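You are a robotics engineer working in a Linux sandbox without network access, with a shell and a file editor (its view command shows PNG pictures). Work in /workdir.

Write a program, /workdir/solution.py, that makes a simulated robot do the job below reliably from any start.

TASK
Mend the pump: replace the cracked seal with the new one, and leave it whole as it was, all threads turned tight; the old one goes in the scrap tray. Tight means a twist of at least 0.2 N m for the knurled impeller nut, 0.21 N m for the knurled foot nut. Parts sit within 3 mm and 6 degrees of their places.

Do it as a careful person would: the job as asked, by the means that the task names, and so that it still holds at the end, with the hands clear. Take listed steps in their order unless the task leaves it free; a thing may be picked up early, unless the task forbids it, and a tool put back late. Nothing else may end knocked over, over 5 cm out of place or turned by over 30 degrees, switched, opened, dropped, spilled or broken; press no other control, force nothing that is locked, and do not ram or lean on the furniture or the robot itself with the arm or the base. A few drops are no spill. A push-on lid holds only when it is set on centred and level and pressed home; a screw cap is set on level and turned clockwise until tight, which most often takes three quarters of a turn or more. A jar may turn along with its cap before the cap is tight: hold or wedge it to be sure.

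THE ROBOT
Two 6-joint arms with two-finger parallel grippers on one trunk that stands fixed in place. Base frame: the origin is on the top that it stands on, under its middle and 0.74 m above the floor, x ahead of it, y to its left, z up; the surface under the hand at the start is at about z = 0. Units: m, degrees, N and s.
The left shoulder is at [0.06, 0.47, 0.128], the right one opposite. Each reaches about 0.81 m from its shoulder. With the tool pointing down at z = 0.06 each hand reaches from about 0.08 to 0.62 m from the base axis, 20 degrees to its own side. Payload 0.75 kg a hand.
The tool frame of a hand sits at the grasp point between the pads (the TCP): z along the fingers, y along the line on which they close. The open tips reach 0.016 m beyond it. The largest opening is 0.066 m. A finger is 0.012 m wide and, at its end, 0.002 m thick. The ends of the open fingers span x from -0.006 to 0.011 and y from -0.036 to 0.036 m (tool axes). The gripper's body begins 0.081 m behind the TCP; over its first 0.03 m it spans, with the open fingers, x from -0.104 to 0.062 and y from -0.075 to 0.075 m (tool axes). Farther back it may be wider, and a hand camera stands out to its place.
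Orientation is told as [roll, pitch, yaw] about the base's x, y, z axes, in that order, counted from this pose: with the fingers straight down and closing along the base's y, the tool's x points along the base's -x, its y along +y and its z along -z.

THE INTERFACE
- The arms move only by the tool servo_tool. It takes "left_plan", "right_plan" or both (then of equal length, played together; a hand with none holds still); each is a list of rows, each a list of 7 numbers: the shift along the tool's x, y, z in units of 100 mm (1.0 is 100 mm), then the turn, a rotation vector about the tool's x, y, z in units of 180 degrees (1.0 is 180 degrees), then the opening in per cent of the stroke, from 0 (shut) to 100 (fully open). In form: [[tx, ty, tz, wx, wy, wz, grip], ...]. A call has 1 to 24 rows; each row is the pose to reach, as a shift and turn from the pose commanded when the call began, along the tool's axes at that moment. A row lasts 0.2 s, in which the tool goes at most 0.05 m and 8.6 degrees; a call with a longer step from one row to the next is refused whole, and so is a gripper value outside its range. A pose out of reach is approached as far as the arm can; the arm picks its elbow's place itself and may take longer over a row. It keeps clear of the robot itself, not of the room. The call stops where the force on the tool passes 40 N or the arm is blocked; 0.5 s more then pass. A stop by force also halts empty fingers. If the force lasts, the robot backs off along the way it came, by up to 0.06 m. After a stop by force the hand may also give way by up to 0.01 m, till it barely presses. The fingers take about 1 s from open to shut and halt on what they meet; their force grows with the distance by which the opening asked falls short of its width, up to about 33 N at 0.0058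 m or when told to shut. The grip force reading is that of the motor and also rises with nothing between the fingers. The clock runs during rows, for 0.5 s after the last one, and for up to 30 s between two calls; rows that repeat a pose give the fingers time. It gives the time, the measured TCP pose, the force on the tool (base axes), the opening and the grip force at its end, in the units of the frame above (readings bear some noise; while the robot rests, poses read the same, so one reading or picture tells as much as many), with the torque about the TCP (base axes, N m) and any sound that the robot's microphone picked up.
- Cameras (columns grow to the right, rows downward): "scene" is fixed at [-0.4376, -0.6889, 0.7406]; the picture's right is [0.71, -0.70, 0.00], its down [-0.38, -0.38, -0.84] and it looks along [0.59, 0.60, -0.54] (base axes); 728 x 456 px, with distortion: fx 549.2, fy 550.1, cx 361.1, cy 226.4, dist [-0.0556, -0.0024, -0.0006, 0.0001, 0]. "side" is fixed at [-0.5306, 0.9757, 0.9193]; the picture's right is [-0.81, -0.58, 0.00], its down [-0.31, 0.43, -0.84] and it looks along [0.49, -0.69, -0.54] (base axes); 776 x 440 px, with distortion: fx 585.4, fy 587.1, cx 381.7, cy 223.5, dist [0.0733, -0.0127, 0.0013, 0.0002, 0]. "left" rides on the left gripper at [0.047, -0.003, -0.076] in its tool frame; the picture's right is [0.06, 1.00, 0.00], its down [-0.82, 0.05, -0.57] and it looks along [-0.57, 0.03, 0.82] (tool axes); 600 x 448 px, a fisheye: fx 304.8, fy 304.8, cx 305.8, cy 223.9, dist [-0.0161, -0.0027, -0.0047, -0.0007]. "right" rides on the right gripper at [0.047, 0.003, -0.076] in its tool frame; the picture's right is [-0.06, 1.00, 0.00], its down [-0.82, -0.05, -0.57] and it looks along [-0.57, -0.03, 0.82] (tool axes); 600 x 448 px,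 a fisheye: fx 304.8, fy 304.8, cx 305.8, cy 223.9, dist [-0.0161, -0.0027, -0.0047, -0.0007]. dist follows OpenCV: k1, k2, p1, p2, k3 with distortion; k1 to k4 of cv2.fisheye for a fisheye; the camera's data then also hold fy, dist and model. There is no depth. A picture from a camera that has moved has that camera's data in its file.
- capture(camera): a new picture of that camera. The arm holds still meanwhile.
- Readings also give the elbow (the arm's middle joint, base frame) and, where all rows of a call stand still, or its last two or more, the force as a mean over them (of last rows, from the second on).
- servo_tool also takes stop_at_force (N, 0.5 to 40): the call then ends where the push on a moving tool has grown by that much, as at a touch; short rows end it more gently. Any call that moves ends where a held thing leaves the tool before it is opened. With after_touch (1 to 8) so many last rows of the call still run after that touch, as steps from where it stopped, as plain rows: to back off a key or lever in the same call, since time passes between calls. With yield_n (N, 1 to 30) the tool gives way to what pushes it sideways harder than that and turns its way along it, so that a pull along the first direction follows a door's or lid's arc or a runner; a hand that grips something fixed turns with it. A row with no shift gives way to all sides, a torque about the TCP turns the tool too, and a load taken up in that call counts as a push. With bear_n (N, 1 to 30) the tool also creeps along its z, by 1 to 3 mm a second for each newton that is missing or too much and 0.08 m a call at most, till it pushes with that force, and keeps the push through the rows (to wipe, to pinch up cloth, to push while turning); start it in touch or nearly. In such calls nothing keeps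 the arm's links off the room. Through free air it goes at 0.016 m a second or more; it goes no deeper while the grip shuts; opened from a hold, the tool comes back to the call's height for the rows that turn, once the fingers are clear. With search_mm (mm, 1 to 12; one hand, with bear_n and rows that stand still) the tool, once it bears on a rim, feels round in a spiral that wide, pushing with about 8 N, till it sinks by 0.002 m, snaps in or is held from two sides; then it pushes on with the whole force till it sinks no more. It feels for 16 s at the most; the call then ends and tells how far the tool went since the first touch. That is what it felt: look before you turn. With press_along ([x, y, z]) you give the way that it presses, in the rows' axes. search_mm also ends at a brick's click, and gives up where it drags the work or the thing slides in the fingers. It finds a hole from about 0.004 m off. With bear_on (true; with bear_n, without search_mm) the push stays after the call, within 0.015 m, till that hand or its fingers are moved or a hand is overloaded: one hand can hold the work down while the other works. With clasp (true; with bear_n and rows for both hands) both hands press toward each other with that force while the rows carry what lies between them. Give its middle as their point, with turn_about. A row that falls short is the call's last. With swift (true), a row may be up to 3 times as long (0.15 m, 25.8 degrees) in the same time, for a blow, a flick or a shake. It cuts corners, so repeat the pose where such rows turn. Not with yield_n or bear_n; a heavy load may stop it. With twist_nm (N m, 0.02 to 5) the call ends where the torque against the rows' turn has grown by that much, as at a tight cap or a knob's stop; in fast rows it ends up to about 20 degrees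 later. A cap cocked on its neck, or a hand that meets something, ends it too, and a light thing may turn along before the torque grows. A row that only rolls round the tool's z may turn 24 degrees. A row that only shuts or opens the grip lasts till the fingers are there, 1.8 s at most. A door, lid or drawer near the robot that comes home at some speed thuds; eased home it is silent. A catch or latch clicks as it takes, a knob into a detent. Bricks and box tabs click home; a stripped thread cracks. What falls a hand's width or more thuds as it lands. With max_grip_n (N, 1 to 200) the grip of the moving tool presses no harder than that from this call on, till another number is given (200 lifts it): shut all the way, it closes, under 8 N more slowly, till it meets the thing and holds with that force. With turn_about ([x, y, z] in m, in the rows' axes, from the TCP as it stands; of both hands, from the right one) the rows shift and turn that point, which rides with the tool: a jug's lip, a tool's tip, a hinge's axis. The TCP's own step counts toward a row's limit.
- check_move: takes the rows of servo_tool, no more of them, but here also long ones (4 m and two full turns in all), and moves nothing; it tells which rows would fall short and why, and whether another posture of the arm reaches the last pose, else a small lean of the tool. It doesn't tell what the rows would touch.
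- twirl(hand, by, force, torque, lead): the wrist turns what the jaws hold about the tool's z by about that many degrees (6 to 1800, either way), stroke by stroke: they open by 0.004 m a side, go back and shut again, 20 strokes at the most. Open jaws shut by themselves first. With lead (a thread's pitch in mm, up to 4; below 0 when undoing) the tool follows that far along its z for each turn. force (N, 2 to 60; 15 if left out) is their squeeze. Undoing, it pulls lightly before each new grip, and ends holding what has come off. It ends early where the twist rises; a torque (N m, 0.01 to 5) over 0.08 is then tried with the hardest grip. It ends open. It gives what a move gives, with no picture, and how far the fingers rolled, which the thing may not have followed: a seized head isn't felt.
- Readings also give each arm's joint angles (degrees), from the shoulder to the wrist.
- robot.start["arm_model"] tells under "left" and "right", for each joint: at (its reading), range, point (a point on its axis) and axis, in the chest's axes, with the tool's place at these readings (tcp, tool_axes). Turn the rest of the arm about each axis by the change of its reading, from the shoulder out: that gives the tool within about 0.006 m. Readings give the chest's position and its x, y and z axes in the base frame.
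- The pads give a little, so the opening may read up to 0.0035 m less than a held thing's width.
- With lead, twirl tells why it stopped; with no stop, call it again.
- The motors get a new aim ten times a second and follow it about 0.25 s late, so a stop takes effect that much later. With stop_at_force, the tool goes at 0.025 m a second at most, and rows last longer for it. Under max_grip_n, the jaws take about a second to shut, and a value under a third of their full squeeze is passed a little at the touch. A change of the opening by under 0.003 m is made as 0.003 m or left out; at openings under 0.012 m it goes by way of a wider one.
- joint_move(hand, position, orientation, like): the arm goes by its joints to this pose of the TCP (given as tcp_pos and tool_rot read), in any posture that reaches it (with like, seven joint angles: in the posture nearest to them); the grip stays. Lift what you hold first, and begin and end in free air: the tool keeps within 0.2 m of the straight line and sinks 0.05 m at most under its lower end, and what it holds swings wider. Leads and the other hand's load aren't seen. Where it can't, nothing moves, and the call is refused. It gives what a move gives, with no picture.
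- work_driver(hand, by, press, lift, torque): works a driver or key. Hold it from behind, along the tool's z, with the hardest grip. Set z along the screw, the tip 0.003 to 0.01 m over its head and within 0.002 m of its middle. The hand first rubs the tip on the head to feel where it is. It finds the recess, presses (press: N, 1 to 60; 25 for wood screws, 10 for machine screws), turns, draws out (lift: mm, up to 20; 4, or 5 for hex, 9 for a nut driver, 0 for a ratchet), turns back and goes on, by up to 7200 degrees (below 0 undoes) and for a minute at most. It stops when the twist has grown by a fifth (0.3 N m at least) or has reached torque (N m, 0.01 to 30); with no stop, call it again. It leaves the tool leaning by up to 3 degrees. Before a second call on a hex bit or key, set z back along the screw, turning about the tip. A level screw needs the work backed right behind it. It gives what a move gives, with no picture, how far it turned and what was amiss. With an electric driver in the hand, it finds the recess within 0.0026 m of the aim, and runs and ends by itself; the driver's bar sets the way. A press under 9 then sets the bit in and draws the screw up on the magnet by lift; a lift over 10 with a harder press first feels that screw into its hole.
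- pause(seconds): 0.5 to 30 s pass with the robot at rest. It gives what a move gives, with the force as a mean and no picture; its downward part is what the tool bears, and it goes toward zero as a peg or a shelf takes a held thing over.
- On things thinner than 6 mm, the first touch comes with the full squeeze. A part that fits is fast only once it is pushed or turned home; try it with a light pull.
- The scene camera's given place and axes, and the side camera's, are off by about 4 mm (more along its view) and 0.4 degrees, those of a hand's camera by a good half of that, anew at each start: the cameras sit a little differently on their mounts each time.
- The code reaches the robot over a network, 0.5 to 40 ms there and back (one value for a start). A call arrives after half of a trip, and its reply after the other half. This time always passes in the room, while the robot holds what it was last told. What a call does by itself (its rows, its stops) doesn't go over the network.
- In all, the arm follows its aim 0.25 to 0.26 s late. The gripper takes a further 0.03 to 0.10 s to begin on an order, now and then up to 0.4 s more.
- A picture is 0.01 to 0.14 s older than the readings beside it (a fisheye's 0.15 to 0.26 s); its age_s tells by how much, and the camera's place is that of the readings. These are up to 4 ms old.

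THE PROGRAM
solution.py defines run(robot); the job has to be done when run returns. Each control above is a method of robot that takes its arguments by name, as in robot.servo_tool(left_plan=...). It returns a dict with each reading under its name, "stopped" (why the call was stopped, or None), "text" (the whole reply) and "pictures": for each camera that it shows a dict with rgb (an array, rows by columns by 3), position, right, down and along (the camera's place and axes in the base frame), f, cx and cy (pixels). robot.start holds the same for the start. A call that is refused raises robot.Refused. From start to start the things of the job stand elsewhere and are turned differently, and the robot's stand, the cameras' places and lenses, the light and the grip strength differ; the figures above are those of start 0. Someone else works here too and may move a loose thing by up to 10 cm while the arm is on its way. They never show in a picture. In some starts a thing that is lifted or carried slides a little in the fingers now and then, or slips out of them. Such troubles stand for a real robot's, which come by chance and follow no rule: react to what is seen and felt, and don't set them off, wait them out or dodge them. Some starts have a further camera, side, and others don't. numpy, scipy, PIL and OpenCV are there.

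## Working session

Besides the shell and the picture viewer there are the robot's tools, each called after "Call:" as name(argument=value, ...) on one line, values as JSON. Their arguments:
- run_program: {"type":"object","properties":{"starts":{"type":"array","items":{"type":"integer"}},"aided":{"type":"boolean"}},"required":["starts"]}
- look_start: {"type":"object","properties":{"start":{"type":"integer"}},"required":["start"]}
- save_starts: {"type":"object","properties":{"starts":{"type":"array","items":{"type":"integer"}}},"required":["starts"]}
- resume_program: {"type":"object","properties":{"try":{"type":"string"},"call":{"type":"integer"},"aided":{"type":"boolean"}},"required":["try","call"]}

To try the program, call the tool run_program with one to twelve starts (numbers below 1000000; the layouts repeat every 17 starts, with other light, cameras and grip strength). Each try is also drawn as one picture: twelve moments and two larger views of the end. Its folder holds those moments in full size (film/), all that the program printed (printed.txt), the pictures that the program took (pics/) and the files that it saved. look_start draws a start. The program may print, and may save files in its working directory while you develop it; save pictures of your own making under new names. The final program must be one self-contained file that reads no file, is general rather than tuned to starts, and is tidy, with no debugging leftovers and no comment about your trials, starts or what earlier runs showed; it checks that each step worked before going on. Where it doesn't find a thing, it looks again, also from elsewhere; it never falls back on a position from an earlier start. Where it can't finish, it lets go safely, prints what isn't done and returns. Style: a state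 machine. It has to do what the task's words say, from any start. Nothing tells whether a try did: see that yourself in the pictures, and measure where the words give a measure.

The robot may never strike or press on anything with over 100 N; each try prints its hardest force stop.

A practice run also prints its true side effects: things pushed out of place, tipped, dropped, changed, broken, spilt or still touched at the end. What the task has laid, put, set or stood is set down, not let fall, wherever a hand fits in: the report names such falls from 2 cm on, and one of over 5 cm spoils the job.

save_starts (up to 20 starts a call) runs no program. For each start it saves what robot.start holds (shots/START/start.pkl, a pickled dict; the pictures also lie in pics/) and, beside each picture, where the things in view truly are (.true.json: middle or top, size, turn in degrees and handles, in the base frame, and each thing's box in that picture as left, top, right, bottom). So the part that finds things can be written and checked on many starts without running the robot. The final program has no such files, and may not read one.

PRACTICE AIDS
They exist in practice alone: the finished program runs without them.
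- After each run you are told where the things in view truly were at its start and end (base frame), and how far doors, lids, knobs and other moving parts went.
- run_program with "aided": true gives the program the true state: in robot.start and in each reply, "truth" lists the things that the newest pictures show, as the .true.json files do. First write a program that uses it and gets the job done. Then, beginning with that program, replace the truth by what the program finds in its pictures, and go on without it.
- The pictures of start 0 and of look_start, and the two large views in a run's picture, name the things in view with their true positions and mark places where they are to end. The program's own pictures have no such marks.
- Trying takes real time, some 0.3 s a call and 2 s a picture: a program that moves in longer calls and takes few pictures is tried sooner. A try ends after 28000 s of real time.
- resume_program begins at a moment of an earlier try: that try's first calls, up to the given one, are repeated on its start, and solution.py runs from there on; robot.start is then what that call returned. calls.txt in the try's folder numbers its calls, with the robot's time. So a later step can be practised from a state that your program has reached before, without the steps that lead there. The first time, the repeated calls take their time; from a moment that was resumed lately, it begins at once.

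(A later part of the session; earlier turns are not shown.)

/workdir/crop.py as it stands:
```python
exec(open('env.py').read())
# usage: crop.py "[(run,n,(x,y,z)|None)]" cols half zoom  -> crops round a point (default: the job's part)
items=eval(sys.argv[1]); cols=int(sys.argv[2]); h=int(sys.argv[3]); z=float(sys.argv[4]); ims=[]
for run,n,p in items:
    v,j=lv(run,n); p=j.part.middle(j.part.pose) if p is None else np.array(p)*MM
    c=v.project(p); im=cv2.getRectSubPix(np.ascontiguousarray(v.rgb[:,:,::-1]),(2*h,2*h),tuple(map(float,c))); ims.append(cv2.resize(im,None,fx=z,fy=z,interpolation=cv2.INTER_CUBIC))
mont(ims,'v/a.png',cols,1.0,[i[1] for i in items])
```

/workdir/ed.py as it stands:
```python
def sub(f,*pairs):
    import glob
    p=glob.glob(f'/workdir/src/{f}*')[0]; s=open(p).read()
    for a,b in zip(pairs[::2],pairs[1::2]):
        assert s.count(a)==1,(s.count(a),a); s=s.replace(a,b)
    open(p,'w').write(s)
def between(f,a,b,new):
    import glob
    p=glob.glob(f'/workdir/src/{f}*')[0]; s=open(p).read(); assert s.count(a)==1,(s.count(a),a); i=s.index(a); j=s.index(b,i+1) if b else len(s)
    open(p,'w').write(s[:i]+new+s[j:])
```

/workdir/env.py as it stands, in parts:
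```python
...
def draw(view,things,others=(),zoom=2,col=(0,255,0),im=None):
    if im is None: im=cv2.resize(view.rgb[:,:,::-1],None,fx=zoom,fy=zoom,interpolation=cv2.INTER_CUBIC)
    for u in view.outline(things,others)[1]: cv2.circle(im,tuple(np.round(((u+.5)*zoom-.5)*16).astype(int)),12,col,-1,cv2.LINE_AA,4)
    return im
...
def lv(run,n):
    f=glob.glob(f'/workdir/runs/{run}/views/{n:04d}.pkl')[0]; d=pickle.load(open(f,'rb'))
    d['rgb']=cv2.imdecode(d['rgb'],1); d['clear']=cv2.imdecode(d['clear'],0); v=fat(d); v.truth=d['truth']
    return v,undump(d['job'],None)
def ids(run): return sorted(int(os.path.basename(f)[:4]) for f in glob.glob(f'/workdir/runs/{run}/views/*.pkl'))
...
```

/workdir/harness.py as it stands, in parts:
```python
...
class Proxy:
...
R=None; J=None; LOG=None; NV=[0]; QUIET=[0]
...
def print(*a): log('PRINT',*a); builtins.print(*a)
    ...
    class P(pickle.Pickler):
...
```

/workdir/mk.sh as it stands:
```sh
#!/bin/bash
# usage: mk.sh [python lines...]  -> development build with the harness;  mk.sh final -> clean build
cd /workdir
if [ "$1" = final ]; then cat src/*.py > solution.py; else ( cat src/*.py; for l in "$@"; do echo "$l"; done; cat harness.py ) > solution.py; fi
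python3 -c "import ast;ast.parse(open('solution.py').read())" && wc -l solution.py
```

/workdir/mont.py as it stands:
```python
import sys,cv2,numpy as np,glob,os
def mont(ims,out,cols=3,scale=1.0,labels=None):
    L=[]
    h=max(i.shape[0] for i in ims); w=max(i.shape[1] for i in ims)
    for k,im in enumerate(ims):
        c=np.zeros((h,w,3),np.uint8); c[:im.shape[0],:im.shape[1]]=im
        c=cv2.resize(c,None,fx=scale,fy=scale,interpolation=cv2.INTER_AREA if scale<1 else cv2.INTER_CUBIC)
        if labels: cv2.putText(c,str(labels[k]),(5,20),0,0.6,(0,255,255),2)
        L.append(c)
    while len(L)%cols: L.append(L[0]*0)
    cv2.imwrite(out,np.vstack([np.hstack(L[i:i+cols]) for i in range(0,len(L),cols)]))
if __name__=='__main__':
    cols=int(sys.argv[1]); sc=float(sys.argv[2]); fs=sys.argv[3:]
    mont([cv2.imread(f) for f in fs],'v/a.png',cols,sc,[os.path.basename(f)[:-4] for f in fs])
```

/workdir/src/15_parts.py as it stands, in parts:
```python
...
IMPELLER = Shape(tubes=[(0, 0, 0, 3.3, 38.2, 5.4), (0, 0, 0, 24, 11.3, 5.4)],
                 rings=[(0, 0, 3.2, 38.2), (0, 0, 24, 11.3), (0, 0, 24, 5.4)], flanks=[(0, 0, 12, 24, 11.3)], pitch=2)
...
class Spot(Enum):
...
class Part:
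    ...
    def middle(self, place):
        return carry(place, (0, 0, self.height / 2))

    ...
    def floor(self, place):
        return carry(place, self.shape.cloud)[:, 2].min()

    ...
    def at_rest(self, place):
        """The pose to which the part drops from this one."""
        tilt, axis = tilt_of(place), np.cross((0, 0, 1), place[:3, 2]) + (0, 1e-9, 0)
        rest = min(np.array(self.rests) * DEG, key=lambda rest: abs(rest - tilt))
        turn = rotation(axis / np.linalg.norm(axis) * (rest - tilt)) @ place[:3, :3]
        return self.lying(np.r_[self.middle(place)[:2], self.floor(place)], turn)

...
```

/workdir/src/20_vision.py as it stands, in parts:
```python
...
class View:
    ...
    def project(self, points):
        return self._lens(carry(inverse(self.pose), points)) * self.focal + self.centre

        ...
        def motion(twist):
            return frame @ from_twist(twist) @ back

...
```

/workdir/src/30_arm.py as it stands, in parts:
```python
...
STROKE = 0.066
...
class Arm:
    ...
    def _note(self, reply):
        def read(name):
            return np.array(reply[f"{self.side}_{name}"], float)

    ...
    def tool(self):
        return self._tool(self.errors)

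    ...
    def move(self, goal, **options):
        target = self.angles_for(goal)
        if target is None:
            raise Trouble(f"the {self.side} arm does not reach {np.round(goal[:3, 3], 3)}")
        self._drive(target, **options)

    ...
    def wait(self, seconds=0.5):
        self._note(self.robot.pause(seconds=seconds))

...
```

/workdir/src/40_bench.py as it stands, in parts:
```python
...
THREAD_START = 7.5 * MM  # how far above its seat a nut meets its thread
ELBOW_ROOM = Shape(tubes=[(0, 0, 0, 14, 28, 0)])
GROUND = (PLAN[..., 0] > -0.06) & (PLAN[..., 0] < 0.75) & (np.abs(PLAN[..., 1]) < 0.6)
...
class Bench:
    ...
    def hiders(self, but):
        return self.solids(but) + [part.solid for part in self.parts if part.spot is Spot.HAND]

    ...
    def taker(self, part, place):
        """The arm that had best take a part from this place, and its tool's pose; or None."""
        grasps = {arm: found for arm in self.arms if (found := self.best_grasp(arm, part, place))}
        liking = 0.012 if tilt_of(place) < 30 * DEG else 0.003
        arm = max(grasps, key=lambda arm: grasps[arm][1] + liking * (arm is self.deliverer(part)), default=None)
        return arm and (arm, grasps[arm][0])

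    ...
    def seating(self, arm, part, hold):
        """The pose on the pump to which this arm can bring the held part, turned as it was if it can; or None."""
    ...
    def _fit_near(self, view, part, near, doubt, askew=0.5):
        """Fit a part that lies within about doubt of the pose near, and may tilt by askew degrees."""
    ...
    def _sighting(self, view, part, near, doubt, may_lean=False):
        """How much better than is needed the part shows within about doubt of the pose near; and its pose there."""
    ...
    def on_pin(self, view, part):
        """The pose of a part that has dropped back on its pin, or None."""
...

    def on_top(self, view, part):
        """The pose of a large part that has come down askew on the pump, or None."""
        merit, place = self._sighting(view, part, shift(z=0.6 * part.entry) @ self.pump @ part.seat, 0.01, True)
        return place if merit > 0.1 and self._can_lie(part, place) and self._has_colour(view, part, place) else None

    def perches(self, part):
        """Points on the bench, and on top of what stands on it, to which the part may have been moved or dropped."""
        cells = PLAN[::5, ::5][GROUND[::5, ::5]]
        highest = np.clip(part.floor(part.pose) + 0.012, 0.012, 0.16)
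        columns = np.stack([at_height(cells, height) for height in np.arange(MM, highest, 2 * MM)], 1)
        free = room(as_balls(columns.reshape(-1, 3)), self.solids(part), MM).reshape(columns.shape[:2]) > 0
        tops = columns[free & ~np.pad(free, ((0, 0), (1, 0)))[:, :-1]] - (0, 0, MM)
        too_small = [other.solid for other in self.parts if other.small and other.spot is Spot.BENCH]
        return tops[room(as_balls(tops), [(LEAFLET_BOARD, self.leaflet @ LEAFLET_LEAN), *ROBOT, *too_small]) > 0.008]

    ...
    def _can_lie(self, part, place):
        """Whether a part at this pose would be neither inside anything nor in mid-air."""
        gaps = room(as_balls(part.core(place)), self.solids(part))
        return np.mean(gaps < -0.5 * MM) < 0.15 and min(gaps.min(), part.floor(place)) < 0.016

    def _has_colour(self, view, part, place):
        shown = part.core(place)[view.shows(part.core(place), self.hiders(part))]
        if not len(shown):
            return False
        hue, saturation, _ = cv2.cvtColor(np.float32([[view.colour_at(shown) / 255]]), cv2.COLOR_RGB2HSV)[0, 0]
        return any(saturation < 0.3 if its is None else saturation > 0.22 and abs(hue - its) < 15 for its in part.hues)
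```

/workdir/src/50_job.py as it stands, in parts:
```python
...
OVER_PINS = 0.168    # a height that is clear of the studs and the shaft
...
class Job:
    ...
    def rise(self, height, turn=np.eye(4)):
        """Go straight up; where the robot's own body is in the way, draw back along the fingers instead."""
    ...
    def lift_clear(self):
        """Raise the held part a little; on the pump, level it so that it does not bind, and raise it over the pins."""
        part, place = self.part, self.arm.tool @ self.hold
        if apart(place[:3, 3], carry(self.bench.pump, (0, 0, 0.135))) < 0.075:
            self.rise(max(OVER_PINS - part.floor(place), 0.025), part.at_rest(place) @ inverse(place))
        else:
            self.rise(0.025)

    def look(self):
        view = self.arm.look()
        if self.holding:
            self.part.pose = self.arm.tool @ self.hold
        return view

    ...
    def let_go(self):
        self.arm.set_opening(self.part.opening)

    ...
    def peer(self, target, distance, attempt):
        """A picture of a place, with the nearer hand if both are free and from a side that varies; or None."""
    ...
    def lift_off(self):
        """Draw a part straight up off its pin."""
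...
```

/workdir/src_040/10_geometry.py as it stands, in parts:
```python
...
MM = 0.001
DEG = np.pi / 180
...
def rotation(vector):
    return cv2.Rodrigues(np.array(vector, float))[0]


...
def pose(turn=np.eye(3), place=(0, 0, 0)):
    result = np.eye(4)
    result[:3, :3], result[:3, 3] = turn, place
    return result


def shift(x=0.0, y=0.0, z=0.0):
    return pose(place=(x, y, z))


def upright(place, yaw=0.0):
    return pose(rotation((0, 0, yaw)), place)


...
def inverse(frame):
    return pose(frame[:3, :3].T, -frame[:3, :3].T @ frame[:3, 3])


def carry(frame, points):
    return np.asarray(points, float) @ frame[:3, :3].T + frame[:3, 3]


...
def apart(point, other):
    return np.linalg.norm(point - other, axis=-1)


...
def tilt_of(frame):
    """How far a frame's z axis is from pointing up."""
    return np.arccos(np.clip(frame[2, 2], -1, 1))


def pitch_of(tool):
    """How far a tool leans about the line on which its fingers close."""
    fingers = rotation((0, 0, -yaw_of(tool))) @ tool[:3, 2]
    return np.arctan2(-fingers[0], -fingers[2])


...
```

```bash
cd /workdir && cat > g4.py <<'E'
exec(open('env.py').read())
run='048_start130'
v,j=lv(run,421); B=j.bench; p=j.part
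ims=[]
for az in (-104,):
    ax=np.array([np.cos(az*DEG),np.sin(az*DEG),0]); R=rotation(np.cross((0,0,1),ax)*70*DEG)
    pl=pose(R); pl=shift(*np.array([.145,.032,.134])-p.middle(pl))@pl
    for n in (417,421,426,430,434,460):
        v,_=lv(run,n); f=B._fit_near(v,p,pl,.006,5); q=f.motion@pl
        print(n,f.support,f.weakest,f.count,np.round(p.middle(q)/MM),tilt_of(q)/DEG,np.arctan2(q[1,2],q[0,2])/DEG)
        im=draw(v,[(p.shape,q)],B.hiders(p),zoom=2); c=v.project(np.array([.145,.04,.13]))*2; ims.append(cv2.getRectSubPix(im,(400,400),tuple(map(float,c))))
    p.pose=pl; p.spot=Spot.BENCH
    for p.cramped in (False,True):
        r=B.taker(p,pl); print(r and (r[0].side,np.round(r[1][:3,3]/MM),180-tilt_of(r[1])/DEG,pitch_of(inverse(pl)@r[1])/DEG))
mont(ims,'v/a.png',3,1,list(range(len(ims))))
E
python3 g4.py
```

```text
417 0.46938775510204084 0.3875631571119662 98 [148.  30. 134.] 70.31943258942587 -119.21188864671836
421 0.7413793103448276 0.6232238558474347 116 [145.  27. 132.] 70.59430554399418 -98.38858926711859
426 0.6535947712418301 0.5307278747853293 153 [144.  30. 138.] 68.26098601714817 -101.37454611061756
430 0.625 0.38384512946658944 104 [139.  26. 136.] 72.96091707238014 -107.34364150573087
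434 0.6910569105691057 0.5957496888219682 123 [142.  27. 132.] 69.97337365860957 -97.12798340122232
460 0.5789473684210527 0.5276595804323772 57 [145.  31. 136.] 71.56361555319121 -86.79451307211556
('left', array([141.,  18., 147.]), np.float64(20.291711783615), np.float64(-50.0))
('left', array([142.,  18., 148.]), np.float64(15.025931273425925), np.float64(-55.00000000000001))
```

```bash
cd /workdir && cat > x7.py <<'E'
# practice only: drop the held part over the pump with small offsets; stop at the first one that does not go back on its pin
import random
rng=random.Random(globals().get('SEED',0)); P=J.part; t0=time.time()
def _truth(part):
    for t in R.capture(camera=J.arm.side).get('truth') or []:
        if part.name.split()[-1] in t['name'] and ('nut' in t['name'])==('nut' in part.name): return t
for trial,(step,dh) in enumerate(TRIALS):
    a=J.arm; seat=J.bench.seating(a,P,J.hold); h=P.entry+.01+dh
    a.move(shift(z=h)@seat@inverse(J.hold))
    way=rng.uniform(0,2*np.pi); d=a.tool[:3,:3].T@np.array([np.cos(way),np.sin(way),0]); g=100*(P.width+.012)/STROKE
    a._note(R.servo_tool(**{f'{a.side}_plan':[[*map(float,d*step*10*k),0,0,0,gg] for k,gg in ((.5,0),(1,0),(1,0),(1,g))]}))
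    a.grip=g; a.aim,a.heading=a.angles+a.lag,np.zeros(6); a.wait(2); t=_truth(P)
    print('DROP',f'h {h/MM:.0f} step {step/MM:.0f} off',np.round(((a.tool@J.hold)[:2,3]-seat[:2,3])/MM,1),t and t['centre'])
    P.pose,P.spot=a.tool@J.hold,Spot.UNKNOWN; J.let_go(); J.rise(.03)
    if t is None or t['centre'][2]>P.middle(seat)[2]+.003 or apart(np.array(t['centre'][:2]),seat[:2,3])>.007:
        for k in range(3): J.peer(P.middle(seat),.08,k)
        break
    P.pose,P.spot=seat,Spot.PUMP; J.lift_off()
E
./mk.sh "RESUME=('040_start130',406)" "EXP='x7.py'" "TRIALS=[(0,0),(0,.02),(0,.05),(.002,0),(.002,.02),(.003,.05),(.004,0),(.005,.02),(.007,0)]"
```

```text
2144 solution.py
```

Call:
resume_program(try="runs/040_start130", call=406, aided=true)

```text
start 130: the program ran to its end; ended at 728 s after 126 calls; force stops 0; side effects: none; picture: runs/049_start130/film.png
truly, at the start (base frame, m): new seal middle [0.082, -0.124, 0.007], turned -40.0 degrees; suction plate middle [0.145, 0.05, 0.134], turned -90.0 degrees; strainer basket middle [0.145, 0.05, 0.15], turned -90.0 degrees; stud spacer middle [0.145, 0.116, 0.137], turned -90.0 degrees; stud spacer middle [0.145, -0.016, 0.137], turned -90.0 degrees; knurled foot nut middle [0.145, 0.116, 0.161], turned -90.0 degrees; knurled foot nut middle [0.145, -0.016, 0.161], turned -90.0 degrees; scrap tray top [0.22, -0.21, 0.008], turned -90.0 degrees; scrap tray middle [0.22, -0.21, 0.022], turned -90.0 degrees; drainage pump leaflet middle [0.575, 0.233, 0.133], turned -106.0 degrees
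truly, at the end (base frame, m): new seal middle [0.082, -0.124, 0.007], turned -40.0 degrees; open impeller middle [0.148, 0.07, 0.135], turned -146.0 degrees; suction plate middle [0.317, 0.132, 0.01], turned -22.0 degrees; strainer basket middle [0.185, 0.212, 0.02], turned 27.0 degrees; stud spacer middle [0.067, 0.199, 0.007], turned 167.0 degrees; stud spacer middle [0.099, -0.205, 0.007], turned 3.0 degrees; knurled foot nut middle [0.346, 0.224, 0.013], turned -141.0 degrees; knurled foot nut middle [0.346, -0.148, 0.013], turned 121.0 degrees; knurled impeller nut middle [0.096, 0.26, 0.007], turned -148.0 degrees; cracked seal middle [0.145, 0.049, 0.103], turned -89.0 degrees; scrap tray top [0.22, -0.21, 0.008], turned -90.0 degrees; scrap tray middle [0.22, -0.21, 0.022], turned -90.0 degrees
DROP h 46 step 0 off [-1.1 -0.4] [0.145, 0.05, 0.122]
DROP h 66 step 0 off [0.3 1.7] [0.145, 0.05, 0.122]
DROP h 96 step 0 off [-0.6  0.1] [0.145, 0.05, 0.122]
DROP h 46 step 2 off [0.6 0.5] [0.145, 0.05, 0.122]
DROP h 66 step 2 off [-0.1 -0.2] [0.145, 0.05, 0.122]
DROP h 96 step 3 off [-2.7  2.6] [0.145, 0.05, 0.122]
DROP h 46 step 4 off [ 0.3 -4.4] [0.145, 0.05, 0.122]
DROP h 66 step 5 off [-1.2  4.3] [0.148, 0.07, 0.135]
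```

View /workdir/v/a.png

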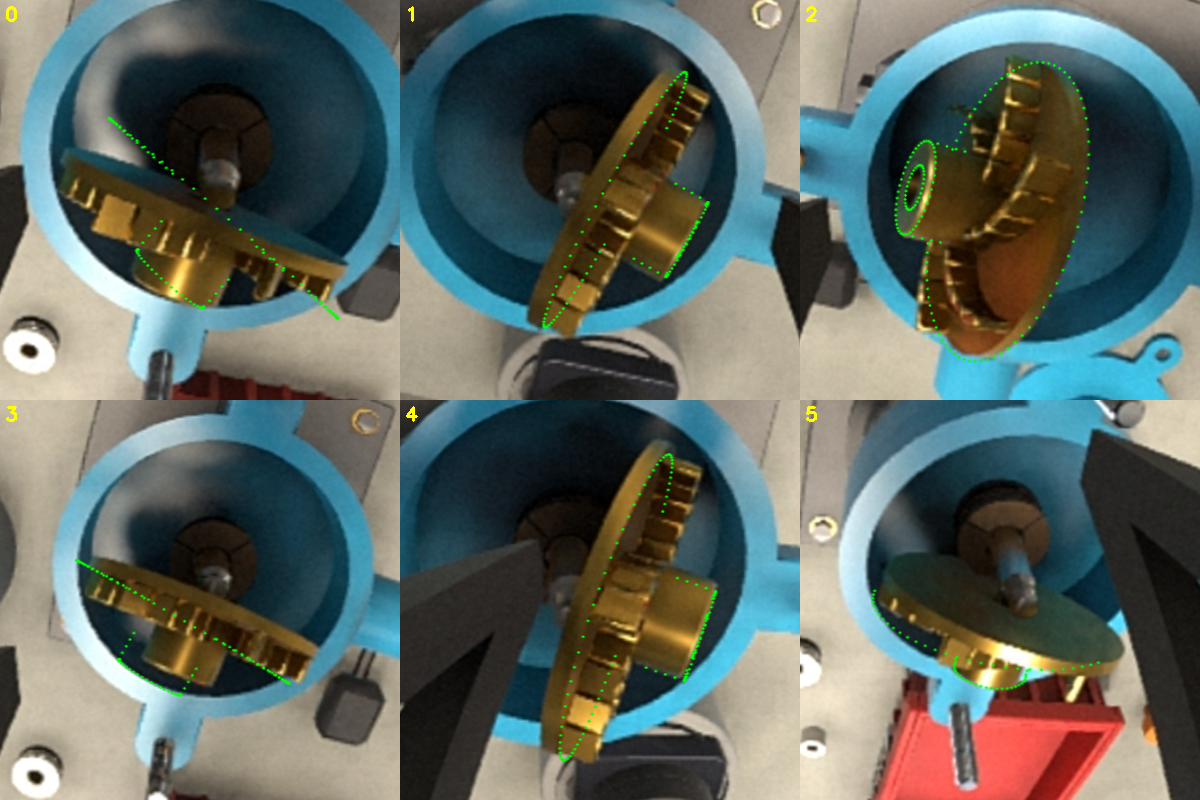

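```bash
cd /workdir && cat > e1.py <<'E'
exec(open('ed.py').read())
between('40','    def on_top(self','    def perches(self','''    def on_top(self, view, part):
        """The pose of a large part that has come down askew on the pump, or None."""
        merit, place = self._sighting(view, part, shift(z=0.6 * part.entry) @ self.pump @ part.seat, 0.01, True)
        found = [(merit - 0.1, place)]
        if part.shape is IMPELLER:
            found += [self._sighting(view, part, self.pump @ upright((0, 0, 0), yaw * DEG) @ ON_EDGE, 0.003)
                      for yaw in range(0, 360, 10)]
        return next((place for merit, place in sorted(found, key=by_score, reverse=True)
                     if merit > 0 and self._can_lie(part, place) and self._has_colour(view, part, place)), None)

''')
sub('40','''ELBOW_ROOM = ''','''ON_EDGE = pose(rotation((0, 70 * DEG, 0)), (0.009, 0, 0.130))  # how the impeller stands between shaft and wall
ELBOW_ROOM = ''')
E
python3 e1.py; cat > g4.py <<'E'
exec(open('env.py').read())
for run,ns in (('048_start130',(417,421,426,430,434)),('049_start130',ids('049_start130')[-3:])):
    for n in ns:
        v,j=lv(run,n); B=j.bench; p=j.part; p.spot=Spot.UNKNOWN; t=time.time()
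        f=[B._sighting(v,p,B.pump@upright((0,0,0),y*DEG)@ON_EDGE,.003) for y in range(0,360,10)]
        f.sort(key=by_score,reverse=True)
        r=B.on_top(v,p)
        print(n,B.on_pin(v,p) is not None,r is not None and (np.round(p.middle(r)/MM),round(tilt_of(r)/DEG)),[(round(m,2),np.round(p.middle(q)/MM),round(tilt_of(q)/DEG),B._can_lie(p,q),B._has_colour(v,p,q)) for m,q in f[:3]],round(time.time()-t))
E
python3 g4.py | sed 's/np.float64//g;s/array//g;s/np.//g'
```

```text
417 False (([142.,  28., 134.]), 70) [((0.09), ([142.,  28., 134.]), 70, True_, True), (0.05, ([137.,  27., 132.]), 66, True_, True), (0.02, ([147.,  27., 132.]), 70, True_, True)] 10
421 False (([142.,  27., 132.]), 70) [(0.15, ([142.,  27., 132.]), 70, True_, True), (0.14, ([145.,  27., 132.]), 71, True_, True), (-0.01, ([171.,  39., 132.]), 70, True_, False)] 11
426 False (([144.,  30., 138.]), 68) [(0.09, ([144.,  30., 138.]), 68, True_, True), (0.02, ([144.,  30., 137.]), 70, True_, True), (-0.01, ([144.,  30., 136.]), 70, True_, True)] 11
430 False (([144.,  25., 137.]), 71) [(0.1, ([144.,  25., 137.]), 71, True_, True), (0.02, ([132.,  30., 139.]), 75, True_, True), ((-0.01), ([138.,  27., 138.]), 75, True_, True)] 11
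434 False (([142.,  27., 132.]), 70) [(0.12, ([142.,  27., 132.]), 70, True_, True), (-0.01, ([133.,  33., 131.]), 70, True_, True), (-0.05, ([129.,  39., 132.]), 70, True_, True)] 9
524 False (([150.,  68., 134.]), 76) [(0.24, ([150.,  68., 134.]), 76, True_, True), (0.05, ([149.,  68., 139.]), 74, True_, True), (-0.04, ([135.,  30., 135.]), 70, True_, True)] 11
528 False False [(-0.03, ([127.,  42., 132.]), 70, True_, False), (-0.05, ([151.,  67., 136.]), 70, True_, True), ((-0.06), ([147.,  25., 137.]), 70, True_, False)] 11
532 False (([151.,  69., 134.]), 75) [((0.14), ([151.,  69., 134.]), 75, True_, True), (0.03, ([148.,  69., 136.]), 75, True_, True), (-0.04, ([166.,  40., 134.]), 70, True_, False)] 10
```

```bash
cd /workdir && cat > e1.py <<'E'
exec(open('ed.py').read())
between('50','    def lift_clear(self','    def look(self','''    def lift_clear(self):
        """Raise the held part a little, or over the pins if it is on the pump; ears are levelled, lest they bind."""
        part, place = self.part, self.arm.tool @ self.hold
        if apart(place[:3, 3], carry(self.bench.pump, (0, 0, 0.135))) < 0.075:
            level = part.at_rest(place) if part.eared else place
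            self.rise(max(OVER_PINS - part.floor(place), 0.025), level @ inverse(place))
        else:
            self.rise(0.025)

''')
E
python3 e1.py; python3 lint.py; ./mk.sh "RESUME=('040_start130',406)" "EXP='x6.py'" "N=7" "SEED=2" "FAR=.02"
```

```text
2153 solution.py
```

Call:
resume_program(try="runs/040_start130", call=406, aided=true)

```text
start 130: the program ran to its end; ended at 1243 s after 305 calls; force stops 0; side effects: none; picture: runs/050_start130/film.png
truly, at the start (base frame, m): new seal middle [0.082, -0.124, 0.007], turned -40.0 degrees; suction plate middle [0.145, 0.05, 0.134], turned -90.0 degrees; strainer basket middle [0.145, 0.05, 0.15], turned -90.0 degrees; stud spacer middle [0.145, 0.116, 0.137], turned -90.0 degrees; stud spacer middle [0.145, -0.016, 0.137], turned -90.0 degrees; knurled foot nut middle [0.145, 0.116, 0.161], turned -90.0 degrees; knurled foot nut middle [0.145, -0.016, 0.161], turned -90.0 degrees; scrap tray top [0.22, -0.21, 0.008], turned -90.0 degrees; scrap tray middle [0.22, -0.21, 0.022], turned -90.0 degrees; drainage pump leaflet middle [0.575, 0.233, 0.133], turned -106.0 degrees
truly, at the end (base frame, m): new seal middle [0.082, -0.124, 0.007], turned -40.0 degrees; open impeller middle [0.17, 0.055, 0.134], turned 99.0 degrees; suction plate middle [0.317, 0.132, 0.01], turned -22.0 degrees; strainer basket middle [0.185, 0.212, 0.02], turned 27.0 degrees; stud spacer middle [0.067, 0.199, 0.007], turned 167.0 degrees; stud spacer middle [0.099, -0.205, 0.007], turned 3.0 degrees; knurled foot nut middle [0.346, 0.224, 0.013], turned -141.0 degrees; knurled foot nut middle [0.346, -0.148, 0.013], turned 121.0 degrees; knurled impeller nut middle [0.096, 0.26, 0.007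], turned -148.0 degrees; cracked seal middle [0.144, 0.05, 0.103], turned -104.0 degrees; scrap tray top [0.22, -0.21, 0.008], turned -90.0 degrees; scrap tray middle [0.22, -0.21, 0.022], turned -90.0 degrees; drainage pump leaflet middle [0.575, 0.233, 0.133], turned -106.0 degrees
UNDONE 10 troubles 0 t 632 real 41
UNDONE 10 troubles 0 t 652 real 69
UNDONE 10 troubles 0 t 668 real 90
UNDONE 10 troubles 0 t 718 real 148
UNDONE 10 troubles 0 t 739 real 179
UNDONE 10 troubles 0 t 759 real 199
search: the impeller is nowhere to be seen
UNDONE 10 troubles 0 t 1243 real 817
DROPS recovered 2
```

```bash
cd /workdir && grep -E "==|SLIP|TRUTH|PRINT|!!|CRASH|find|FAILED|shut" runs/050_start130/log.txt | grep -v UNDONE | cut -c1-130
```

```text
 410    601 SLIP impeller h 46 step 14 way 288
 411    601   TRUTH open impeller [0.143, 0.031, 0.135] [0.076, 0.076, 0.024] -138.0
 413    604 == SEARCH impeller [8s]
 417    608 == FETCH impeller [20s]
 430    631     shut w 22.4 z 151.7 grip 33.0 [-1.2 -0.5  1.7]
 431    632 == PARK impeller [41s]
 450    652 == FETCH impeller [69s]
 464    667     shut w 22.0 z 32.1 grip 33.3 [-0.9  1.   0.1]
 474    682 SLIP impeller h 46 step 13 way 288
 475    682   TRUTH open impeller [0.148, 0.037, 0.146] [0.076, 0.076, 0.024] -13.0
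 477    685 == SEARCH impeller [111s]
 481    691 == FETCH impeller [122s]
 496    717     shut w 23.6 z 152.8 grip 32.6 [ 1.9  6.5 -0.3]
 497    718 == PARK impeller [148s]
 515    739 == FETCH impeller [179s]
 530    758     shut w 23.6 z 30.9 grip 33.8 [-4.6  7.9 -0.2]
 540    773 SLIP impeller h 61 step 10 way 45
 541    773   TRUTH open impeller [0.17, 0.055, 0.134] [0.076, 0.076, 0.024] 99.0
 543    776 == SEARCH impeller [218s]
 560    822     find impeller 560 [148.  63. 156.] 28 merit -0.04 0.71 0.69 clutter 0.98
 711   1243 PRINT search: the impeller is nowhere to be seen
 711   1243 == GIVE_UP impeller [817s]
 711   1243 FAILED
 711   1243 PRINT DROPS recovered 2
```

```bash
cd /workdir && python3 -c "
exec(open('env.py').read())
import subprocess
i=[n for n in ids('050_start130') if n>543][:4]
subprocess.run(['python3','crop.py',str([('050_start130',n,(155,55,130)) for n in i]),'4','110','1.5'])"
```

```text
(no output)
```

View /workdir/v/a.png

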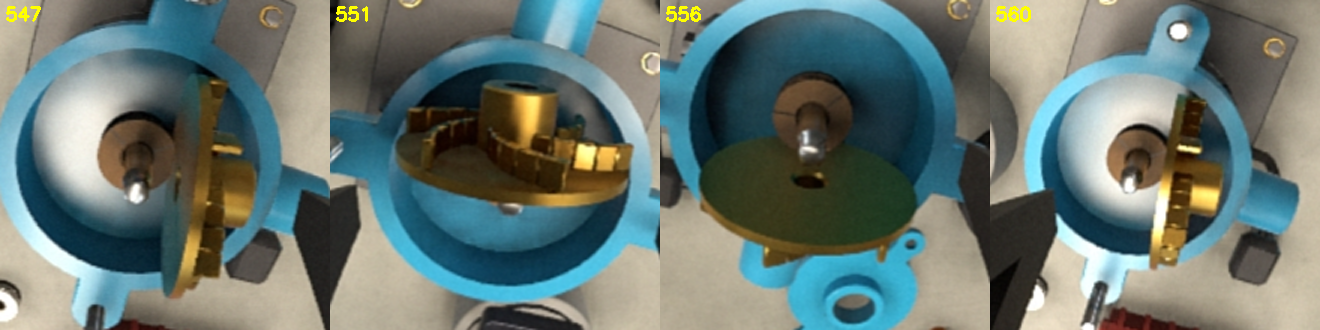

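```bash
cd /workdir && cat > e1.py <<'E'
exec(open('ed.py').read())
sub('40','''ON_EDGE = pose(rotation((0, 70 * DEG, 0)), (0.009, 0, 0.130))  # how the impeller stands between shaft and wall
''','''ON_EDGE = [pose(rotation((0, tilt * DEG, 0)), (x * MM, 0, z * MM))  # the impeller, wedged between shaft and wall
           for tilt, x, z in ((70, 9, 130), (86, 13, 133))]
''','''            found += [self._sighting(view, part, self.pump @ upright((0, 0, 0), yaw * DEG) @ ON_EDGE, 0.003)
                      for yaw in range(0, 360, 10)]
''','''            found += [self._sighting(view, part, self.pump @ upright((0, 0, 0), yaw * DEG) @ wedged, 0.003)
                      for yaw, wedged in product(range(0, 360, 10), ON_EDGE)]
''')
E
python3 e1.py; cat > g4.py <<'E'
exec(open('env.py').read())
for run,ns in (('050_start130',(547,551,556,560)),):
    for n in ns:
        v,j=lv(run,n); B=j.bench; p=j.part; p.spot=Spot.UNKNOWN; t=time.time()
        r=B.on_top(v,p)
        print(n,r is not None and (np.round(p.middle(r)/MM),round(tilt_of(r)/DEG),B._sighting(v,p,r,.003)[0]),round(time.time()-t))
        if r is not None:
            p.pose,p.spot=r,Spot.BENCH; r=B.taker(p,r); print(r and (r[0].side,np.round(r[1][:3,3]/MM),180-tilt_of(r[1])/DEG,pitch_of(inverse(p.pose)@r[1])/DEG))
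E
python3 g4.py;  ./mk.sh "RESUME=('040_start130',406)" "EXP='x6.py'" "N=8" "SEED=5" "FAR=.02"
```

```text
547 (array([171.,  57., 136.]), 90, np.float64(0.039380095363066525)) 10
('left', array([191.,  60., 142.]), np.float64(50.473618340411434), np.float64(-40.000000000000014))
551 (array([172.,  52., 137.]), 86, 0.11241830065359482) 10
('left', array([188.,  55., 148.]), np.float64(46.45588739906364), np.float64(40.000000000000014))
556 False 10
560 (array([174.,  57., 136.]), 91, -0.26206896551724135) 10
('left', array([194.,  60., 141.]), np.float64(50.58201397012175), np.float64(-40.0))
2154 solution.py
```

Call:
resume_program(try="runs/040_start130", call=406, aided=true)

```text
start 130: the program ran to its end; ended at 1052 s after 167 calls; force stops 0; side effects: none; picture: runs/051_start130/film.png
truly, at the start (base frame, m): new seal middle [0.082, -0.124, 0.007], turned -40.0 degrees; suction plate middle [0.145, 0.05, 0.134], turned -90.0 degrees; strainer basket middle [0.145, 0.05, 0.15], turned -90.0 degrees; stud spacer middle [0.145, 0.116, 0.137], turned -90.0 degrees; stud spacer middle [0.145, -0.016, 0.137], turned -90.0 degrees; knurled foot nut middle [0.145, 0.116, 0.161], turned -90.0 degrees; knurled foot nut middle [0.145, -0.016, 0.161], turned -90.0 degrees; scrap tray top [0.22, -0.21, 0.008], turned -90.0 degrees; scrap tray middle [0.22, -0.21, 0.022], turned -90.0 degrees; drainage pump leaflet middle [0.575, 0.233, 0.133], turned -106.0 degrees
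truly, at the end (base frame, m): new seal middle [0.082, -0.124, 0.007], turned -40.0 degrees; open impeller middle [0.159, 0.061, 0.139], turned 126.0 degrees; suction plate middle [0.317, 0.132, 0.01], turned -22.0 degrees; strainer basket middle [0.185, 0.212, 0.02], turned 27.0 degrees; stud spacer middle [0.067, 0.199, 0.007], turned 167.0 degrees; stud spacer middle [0.099, -0.205, 0.007], turned 3.0 degrees; knurled foot nut middle [0.346, 0.224, 0.013], turned -141.0 degrees; knurled foot nut middle [0.346, -0.148, 0.013], turned 121.0 degrees; knurled impeller nut middle [0.096, 0.26, 0.007], turned -148.0 degrees; cracked seal middle [0.145, 0.049, 0.103], turned -85.0 degrees; scrap tray top [0.22, -0.21, 0.008], turned -90.0 degrees; drainage pump leaflet middle [0.575, 0.233, 0.133], turned -106.0 degrees; scrap tray middle [0.22, -0.21, 0.022], turned -90.0 degrees
search: the impeller is nowhere to be seen
UNDONE 10 troubles 0 t 1052 real 678
DROPS recovered 0
```

```bash
cd /workdir && grep -E "==|SLIP|TRUTH|PRINT|!!|CRASH|find|FAILED" runs/051_start130/log.txt | grep -v UNDONE | cut -c1-130
```

```text
 410    601 SLIP impeller h 86 step 19 way 115
 411    601   TRUTH open impeller [0.153, 0.065, 0.139] [0.076, 0.076, 0.024] 153.0
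 413    604 == SEARCH impeller [9s]
 429    657     find impeller 429 [144.  61. 131.] 7 merit -0.11 0.67 0.63 clutter 1.00
 504    886     find impeller 504 [145.  56. 153.] 0 merit -0.13 0.63 0.60 clutter 1.00
 573   1052 PRINT search: the impeller is nowhere to be seen
 573   1052 == GIVE_UP impeller [678s]
 573   1052 FAILED
 573   1052 PRINT DROPS recovered 0
```

```bash
cd /workdir && cat > g4.py <<'E'
exec(open('env.py').read())
for n in ids('050_start130'):
    if 481<n<496:
        v,j=lv('050_start130',n); p=j.part; print(n,np.round(p.middle(p.pose)/MM),np.round(p.pose[:3,3]/MM),tilt_of(p.pose)/DEG,j.bench.pump[:3,3])
ON_EDGE=[pose(rotation((0, tilt * DEG, 0)), (x * MM, 0, z * MM)) for tilt, x, z in ((45,5,137),(57,7,133),(70, 9, 130), (86, 13, 133))]
for run,ns in (('051_start130',ids('051_start130')[:4]),):
    for n in ns:
        v,j=lv(run,n); B=j.bench; p=j.part; p.spot=Spot.UNKNOWN; t=time.time()
        r=B.on_top(v,p)
        print(n,r is not None and (np.round(p.middle(r)/MM),np.round(r[:3,3]/MM),round(tilt_of(r)/DEG),B._sighting(v,p,r,.003)[0]),round(time.time()-t))
E
python3 g4.py; python3 -c "
exec(open('env.py').read())
import subprocess
i=ids('051_start130')[:4]
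subprocess.run(['python3','crop.py',str([('051_start130',n,(150,55,130)) for n in i]),'4','110','1.5'])"
```

```text
486 [155.  29. 134.] [151.  39. 129.] 65.83755000890982 [0.14735062 0.04782954 0.00004785]
489 [155.  28. 136.] [151.  38. 131.] 65.68835761396157 [0.14735062 0.04782954 0.00004785]
417 False 20
421 False 19
425 False 20
429 False 20
```

View /workdir/v/a.png

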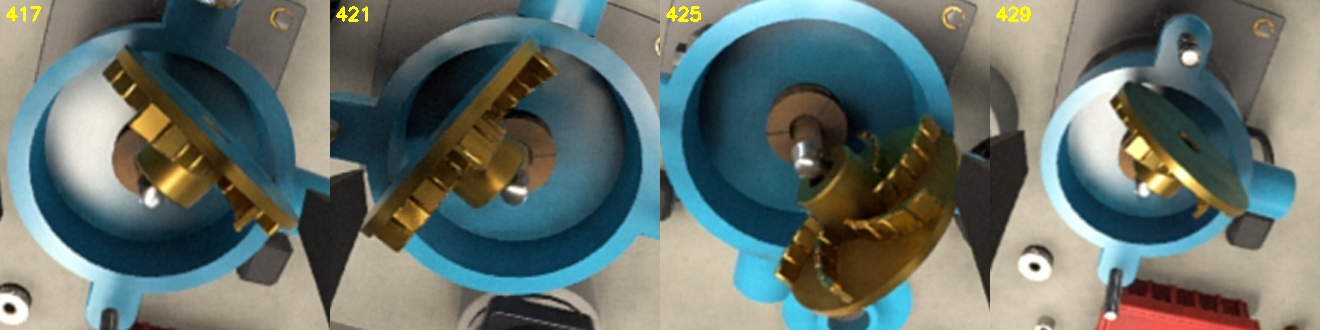

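```bash
cd /workdir && cat > g4.py <<'E'
exec(open('env.py').read())
ON_EDGE=[pose(rotation((0, tilt * DEG, 0)), (x * MM, 0, z * MM)) for tilt, x, z in eval(sys.argv[1])]
for run,ns in (('051_start130',ids('051_start130')[:4]),):
    for n in ns:
        v,j=lv(run,n); B=j.bench; p=j.part; p.spot=Spot.UNKNOWN; t=time.time()
        r=B.on_top(v,p)
        print(n,r is not None and (np.round(p.middle(r)/MM),np.round(r[:3,3]/MM),round(tilt_of(r)/DEG),B._sighting(v,p,r,.003)[0]),round(time.time()-t))
        if r is not None:
            p.pose,p.spot=r,Spot.BENCH; r=B.taker(p,r); print(r and (r[0].side,np.round(r[1][:3,3]/MM),180-tilt_of(r[1])/DEG,pitch_of(inverse(p.pose)@r[1])/DEG))
E
python3 g4.py "[(-88,29,138)]" > o1.txt & python3 g4.py "[(-75,29,136),(-100,29,141)]"; wait; cat o1.txt
```

```text
417 (array([155.,  62., 140.]), array([161.,  72., 137.]), 75, 0.04615384615384621) 12
('left', array([145.,  47., 151.]), np.float64(34.791627648913675), np.float64(-40.0))
421 (array([155.,  65., 141.]), array([162.,  75., 142.]), 98, 0.0) 10
('left', array([147.,  50., 149.]), np.float64(27.973014434319197), np.float64(-70.0))
425 False 10
429 False 10
417 False 7
421 (array([154.,  63., 138.]), array([160.,  74., 137.]), 88, 0.275) 7
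('left', array([147.,  51., 149.]), np.float64(38.229371469370534), np.float64(49.99999999999999))
425 (array([155.,  64., 138.]), array([161.,  74., 138.]), 88, 0.25039370078740164) 6
('left', array([148.,  51., 150.]), np.float64(38.066513170726665), np.float64(50.0))
429 False 6
```

```bash
cd /workdir && sed -i 's/for tilt, x, z in ((70, 9, 130), (86, 13, 133))\]/for tilt, x, z in ((70, 9, 130), (86, 13, 133), (-88, 29, 138))]/' src/40_bench.py && ./mk.sh "RESUME=('040_start130',406)" "EXP='x6.py'" "N=8" "SEED=5" "FAR=.02"
```

```text
2154 solution.py
```

Call:
resume_program(try="runs/040_start130", call=406, aided=true)

```text
start 130: the program ran to its end; ended at 1423 s after 401 calls; force stops 0; side effects: none; picture: runs/052_start130/film.png
truly, at the start (base frame, m): new seal middle [0.082, -0.124, 0.007], turned -40.0 degrees; suction plate middle [0.145, 0.05, 0.134], turned -90.0 degrees; strainer basket middle [0.145, 0.05, 0.15], turned -90.0 degrees; stud spacer middle [0.145, 0.116, 0.137], turned -90.0 degrees; stud spacer middle [0.145, -0.016, 0.137], turned -90.0 degrees; knurled foot nut middle [0.145, 0.116, 0.161], turned -90.0 degrees; knurled foot nut middle [0.145, -0.016, 0.161], turned -90.0 degrees; scrap tray top [0.22, -0.21, 0.008], turned -90.0 degrees; scrap tray middle [0.22, -0.21, 0.022], turned -90.0 degrees; drainage pump leaflet middle [0.575, 0.233, 0.133], turned -106.0 degrees
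truly, at the end (base frame, m): new seal middle [0.082, -0.124, 0.007], turned -40.0 degrees; open impeller middle [0.144, 0.011, 0.137], turned -14.0 degrees; suction plate middle [0.317, 0.132, 0.01], turned -22.0 degrees; strainer basket middle [0.185, 0.212, 0.02], turned 27.0 degrees; stud spacer middle [0.067, 0.199, 0.007], turned 167.0 degrees; stud spacer middle [0.099, -0.205, 0.007], turned 3.0 degrees; knurled foot nut middle [0.346, 0.224, 0.013], turned -141.0 degrees; knurled foot nut middle [0.346, -0.148, 0.013], turned 121.0 degrees; knurled impeller nut middle [0.096, 0.26, 0.007], turned -148.0 degrees; cracked seal middle [0.145, 0.051, 0.103], turned -88.0 degrees; scrap tray top [0.22, -0.21, 0.008], turned -90.0 degrees; scrap tray middle [0.22, -0.21, 0.022], turned -90.0 degrees
fetch: the left arm does not reach [0.148 0.051 0.198]
UNDONE 10 troubles 1 t 668 real 104
UNDONE 10 troubles 1 t 687 real 133
UNDONE 10 troubles 1 t 708 real 156
fetch: the left arm does not reach [0.114 0.024 0.194]
UNDONE 10 troubles 1 t 766 real 225
UNDONE 10 troubles 1 t 786 real 252
UNDONE 10 troubles 1 t 804 real 271
UNDONE 10 troubles 0 t 834 real 301
UNDONE 10 troubles 0 t 903 real 383
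UNDONE 10 troubles 0 t 921 real 403
UNDONE 10 troubles 0 t 941 real 421
search: the impeller is nowhere to be seen
UNDONE 10 troubles 0 t 1423 real 1071
DROPS recovered 4
```

```bash
cd /workdir && grep -E "==|SLIP|TRUTH|PRINT|!!|CRASH|find|FAILED" runs/052_start130/log.txt | grep -v UNDONE | cut -c1-130
```

```text
 410    601 SLIP impeller h 86 step 19 way 115
 411    601   TRUTH open impeller [0.153, 0.065, 0.139] [0.076, 0.076, 0.024] 153.0
 413    604 == SEARCH impeller [11s]
 421    627 == FETCH impeller [67s]
 422    643 PRINT fetch: the left arm does not reach [0.148 0.051 0.198]
 422    643 == RECOVER impeller [78s]
 424    645 == FETCH impeller [80s]
 440    668 == PARK impeller [104s]
 457    687 == FETCH impeller [133s]
 484    719 SLIP impeller h 46 step 8 way 138
 485    719   TRUTH open impeller [0.132, 0.035, 0.135] [0.076, 0.076, 0.024] 165.0
 487    722 == SEARCH impeller [174s]
 491    727 == FETCH impeller [193s]
 492    743 PRINT fetch: the left arm does not reach [0.114 0.024 0.194]
 492    743 == RECOVER impeller [202s]
 494    745 == FETCH impeller [205s]
 508    766 == PARK impeller [225s]
 524    786 == FETCH impeller [252s]
 547    816 SLIP impeller h 46 step 7 way 106
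 548    816   TRUTH open impeller [0.145, 0.05, 0.122] [0.076, 0.076, 0.024] -42.0
 550    819 == SEARCH impeller [285s]
 554    825 == LIFT_OFF impeller [292s]
 570    841 SLIP impeller h 61 step 20 way 298
 571    841   TRUTH open impeller [0.151, 0.031, 0.135] [0.076, 0.076, 0.024] -9.0
 573    843 == SEARCH impeller [313s]
 581    868 == FETCH impeller [359s]
 593    903 == PARK impeller [383s]
 608    921 == FETCH impeller [403s]
 633    953 SLIP impeller h 86 step 8 way 273
 634    953   TRUTH open impeller [0.144, 0.011, 0.137] [0.076, 0.076, 0.024] -14.0
 636    956 == SEARCH impeller [440s]
 672   1108     find impeller 672 [130.  67. 135.] 20 merit 0.02 0.76 0.42 clutter 0.86
 672   1108     find impeller 672 [147.   0. 158.] 21 merit -0.04 0.74 0.69 clutter 0.82
 807   1423 PRINT search: the impeller is nowhere to be seen
 807   1423 == GIVE_UP impeller [1071s]
 807   1423 FAILED
 807   1423 PRINT DROPS recovered 4
```

```bash
cd /workdir && python3 lint.py; cat mk.sh; wc -l src/*.py; ls
```

```text
#!/bin/bash
# usage: mk.sh [python lines...]  -> development build with the harness;  mk.sh final -> clean build
cd /workdir
if [ "$1" = final ]; then cat src/*.py > solution.py; else ( cat src/*.py; for l in "$@"; do echo "$l"; done; cat harness.py ) > solution.py; fi
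python3 -c "import ast;ast.parse(open('solution.py').read())" && wc -l solution.py
   210 src/10_geometry.py
   197 src/15_parts.py
   239 src/20_vision.py
   319 src/30_arm.py
   458 src/40_bench.py
   614 src/50_job.py
  2037 total
b1.py
b2.py
b3.py
b4.py
b5.py
b6.py
b7.py
base.py
bun.py
crop.py
d1.py
d2.py
d3.py
d4.py
dev.py
e.py
e1.py
e2.pkl
e2.py
e3.py
e4.py
e5.py
e6.py
e7.py
ed.py
env.py
fit.py
g1.py
g2.py
g3.py
g4.py
h1.py
h2.py
harness.py
kin.py
l1.py
l2.py
l3.py
l4.py
l5.py
l6.py
l7.py
ld.py
lint.py
mk.sh
mont.py
o1.txt
o2.txt
p1.py
pics
runs
sh.py
shots
solution.py
src
src_022
src_030
src_032
src_039
src_040
start0
t1.py
t2.py
t3.py
t4.py
t5.py
t6.py
t7.py
t8.py
top.py
v
vis.py
x1.py
x2.py
x3.py
x5.py
x6.py
x7.py
xp.py
z1.py
z2.py
z3.py
z4.py
z5.py
z6.py
z7.py
z8.py
z9.py
```

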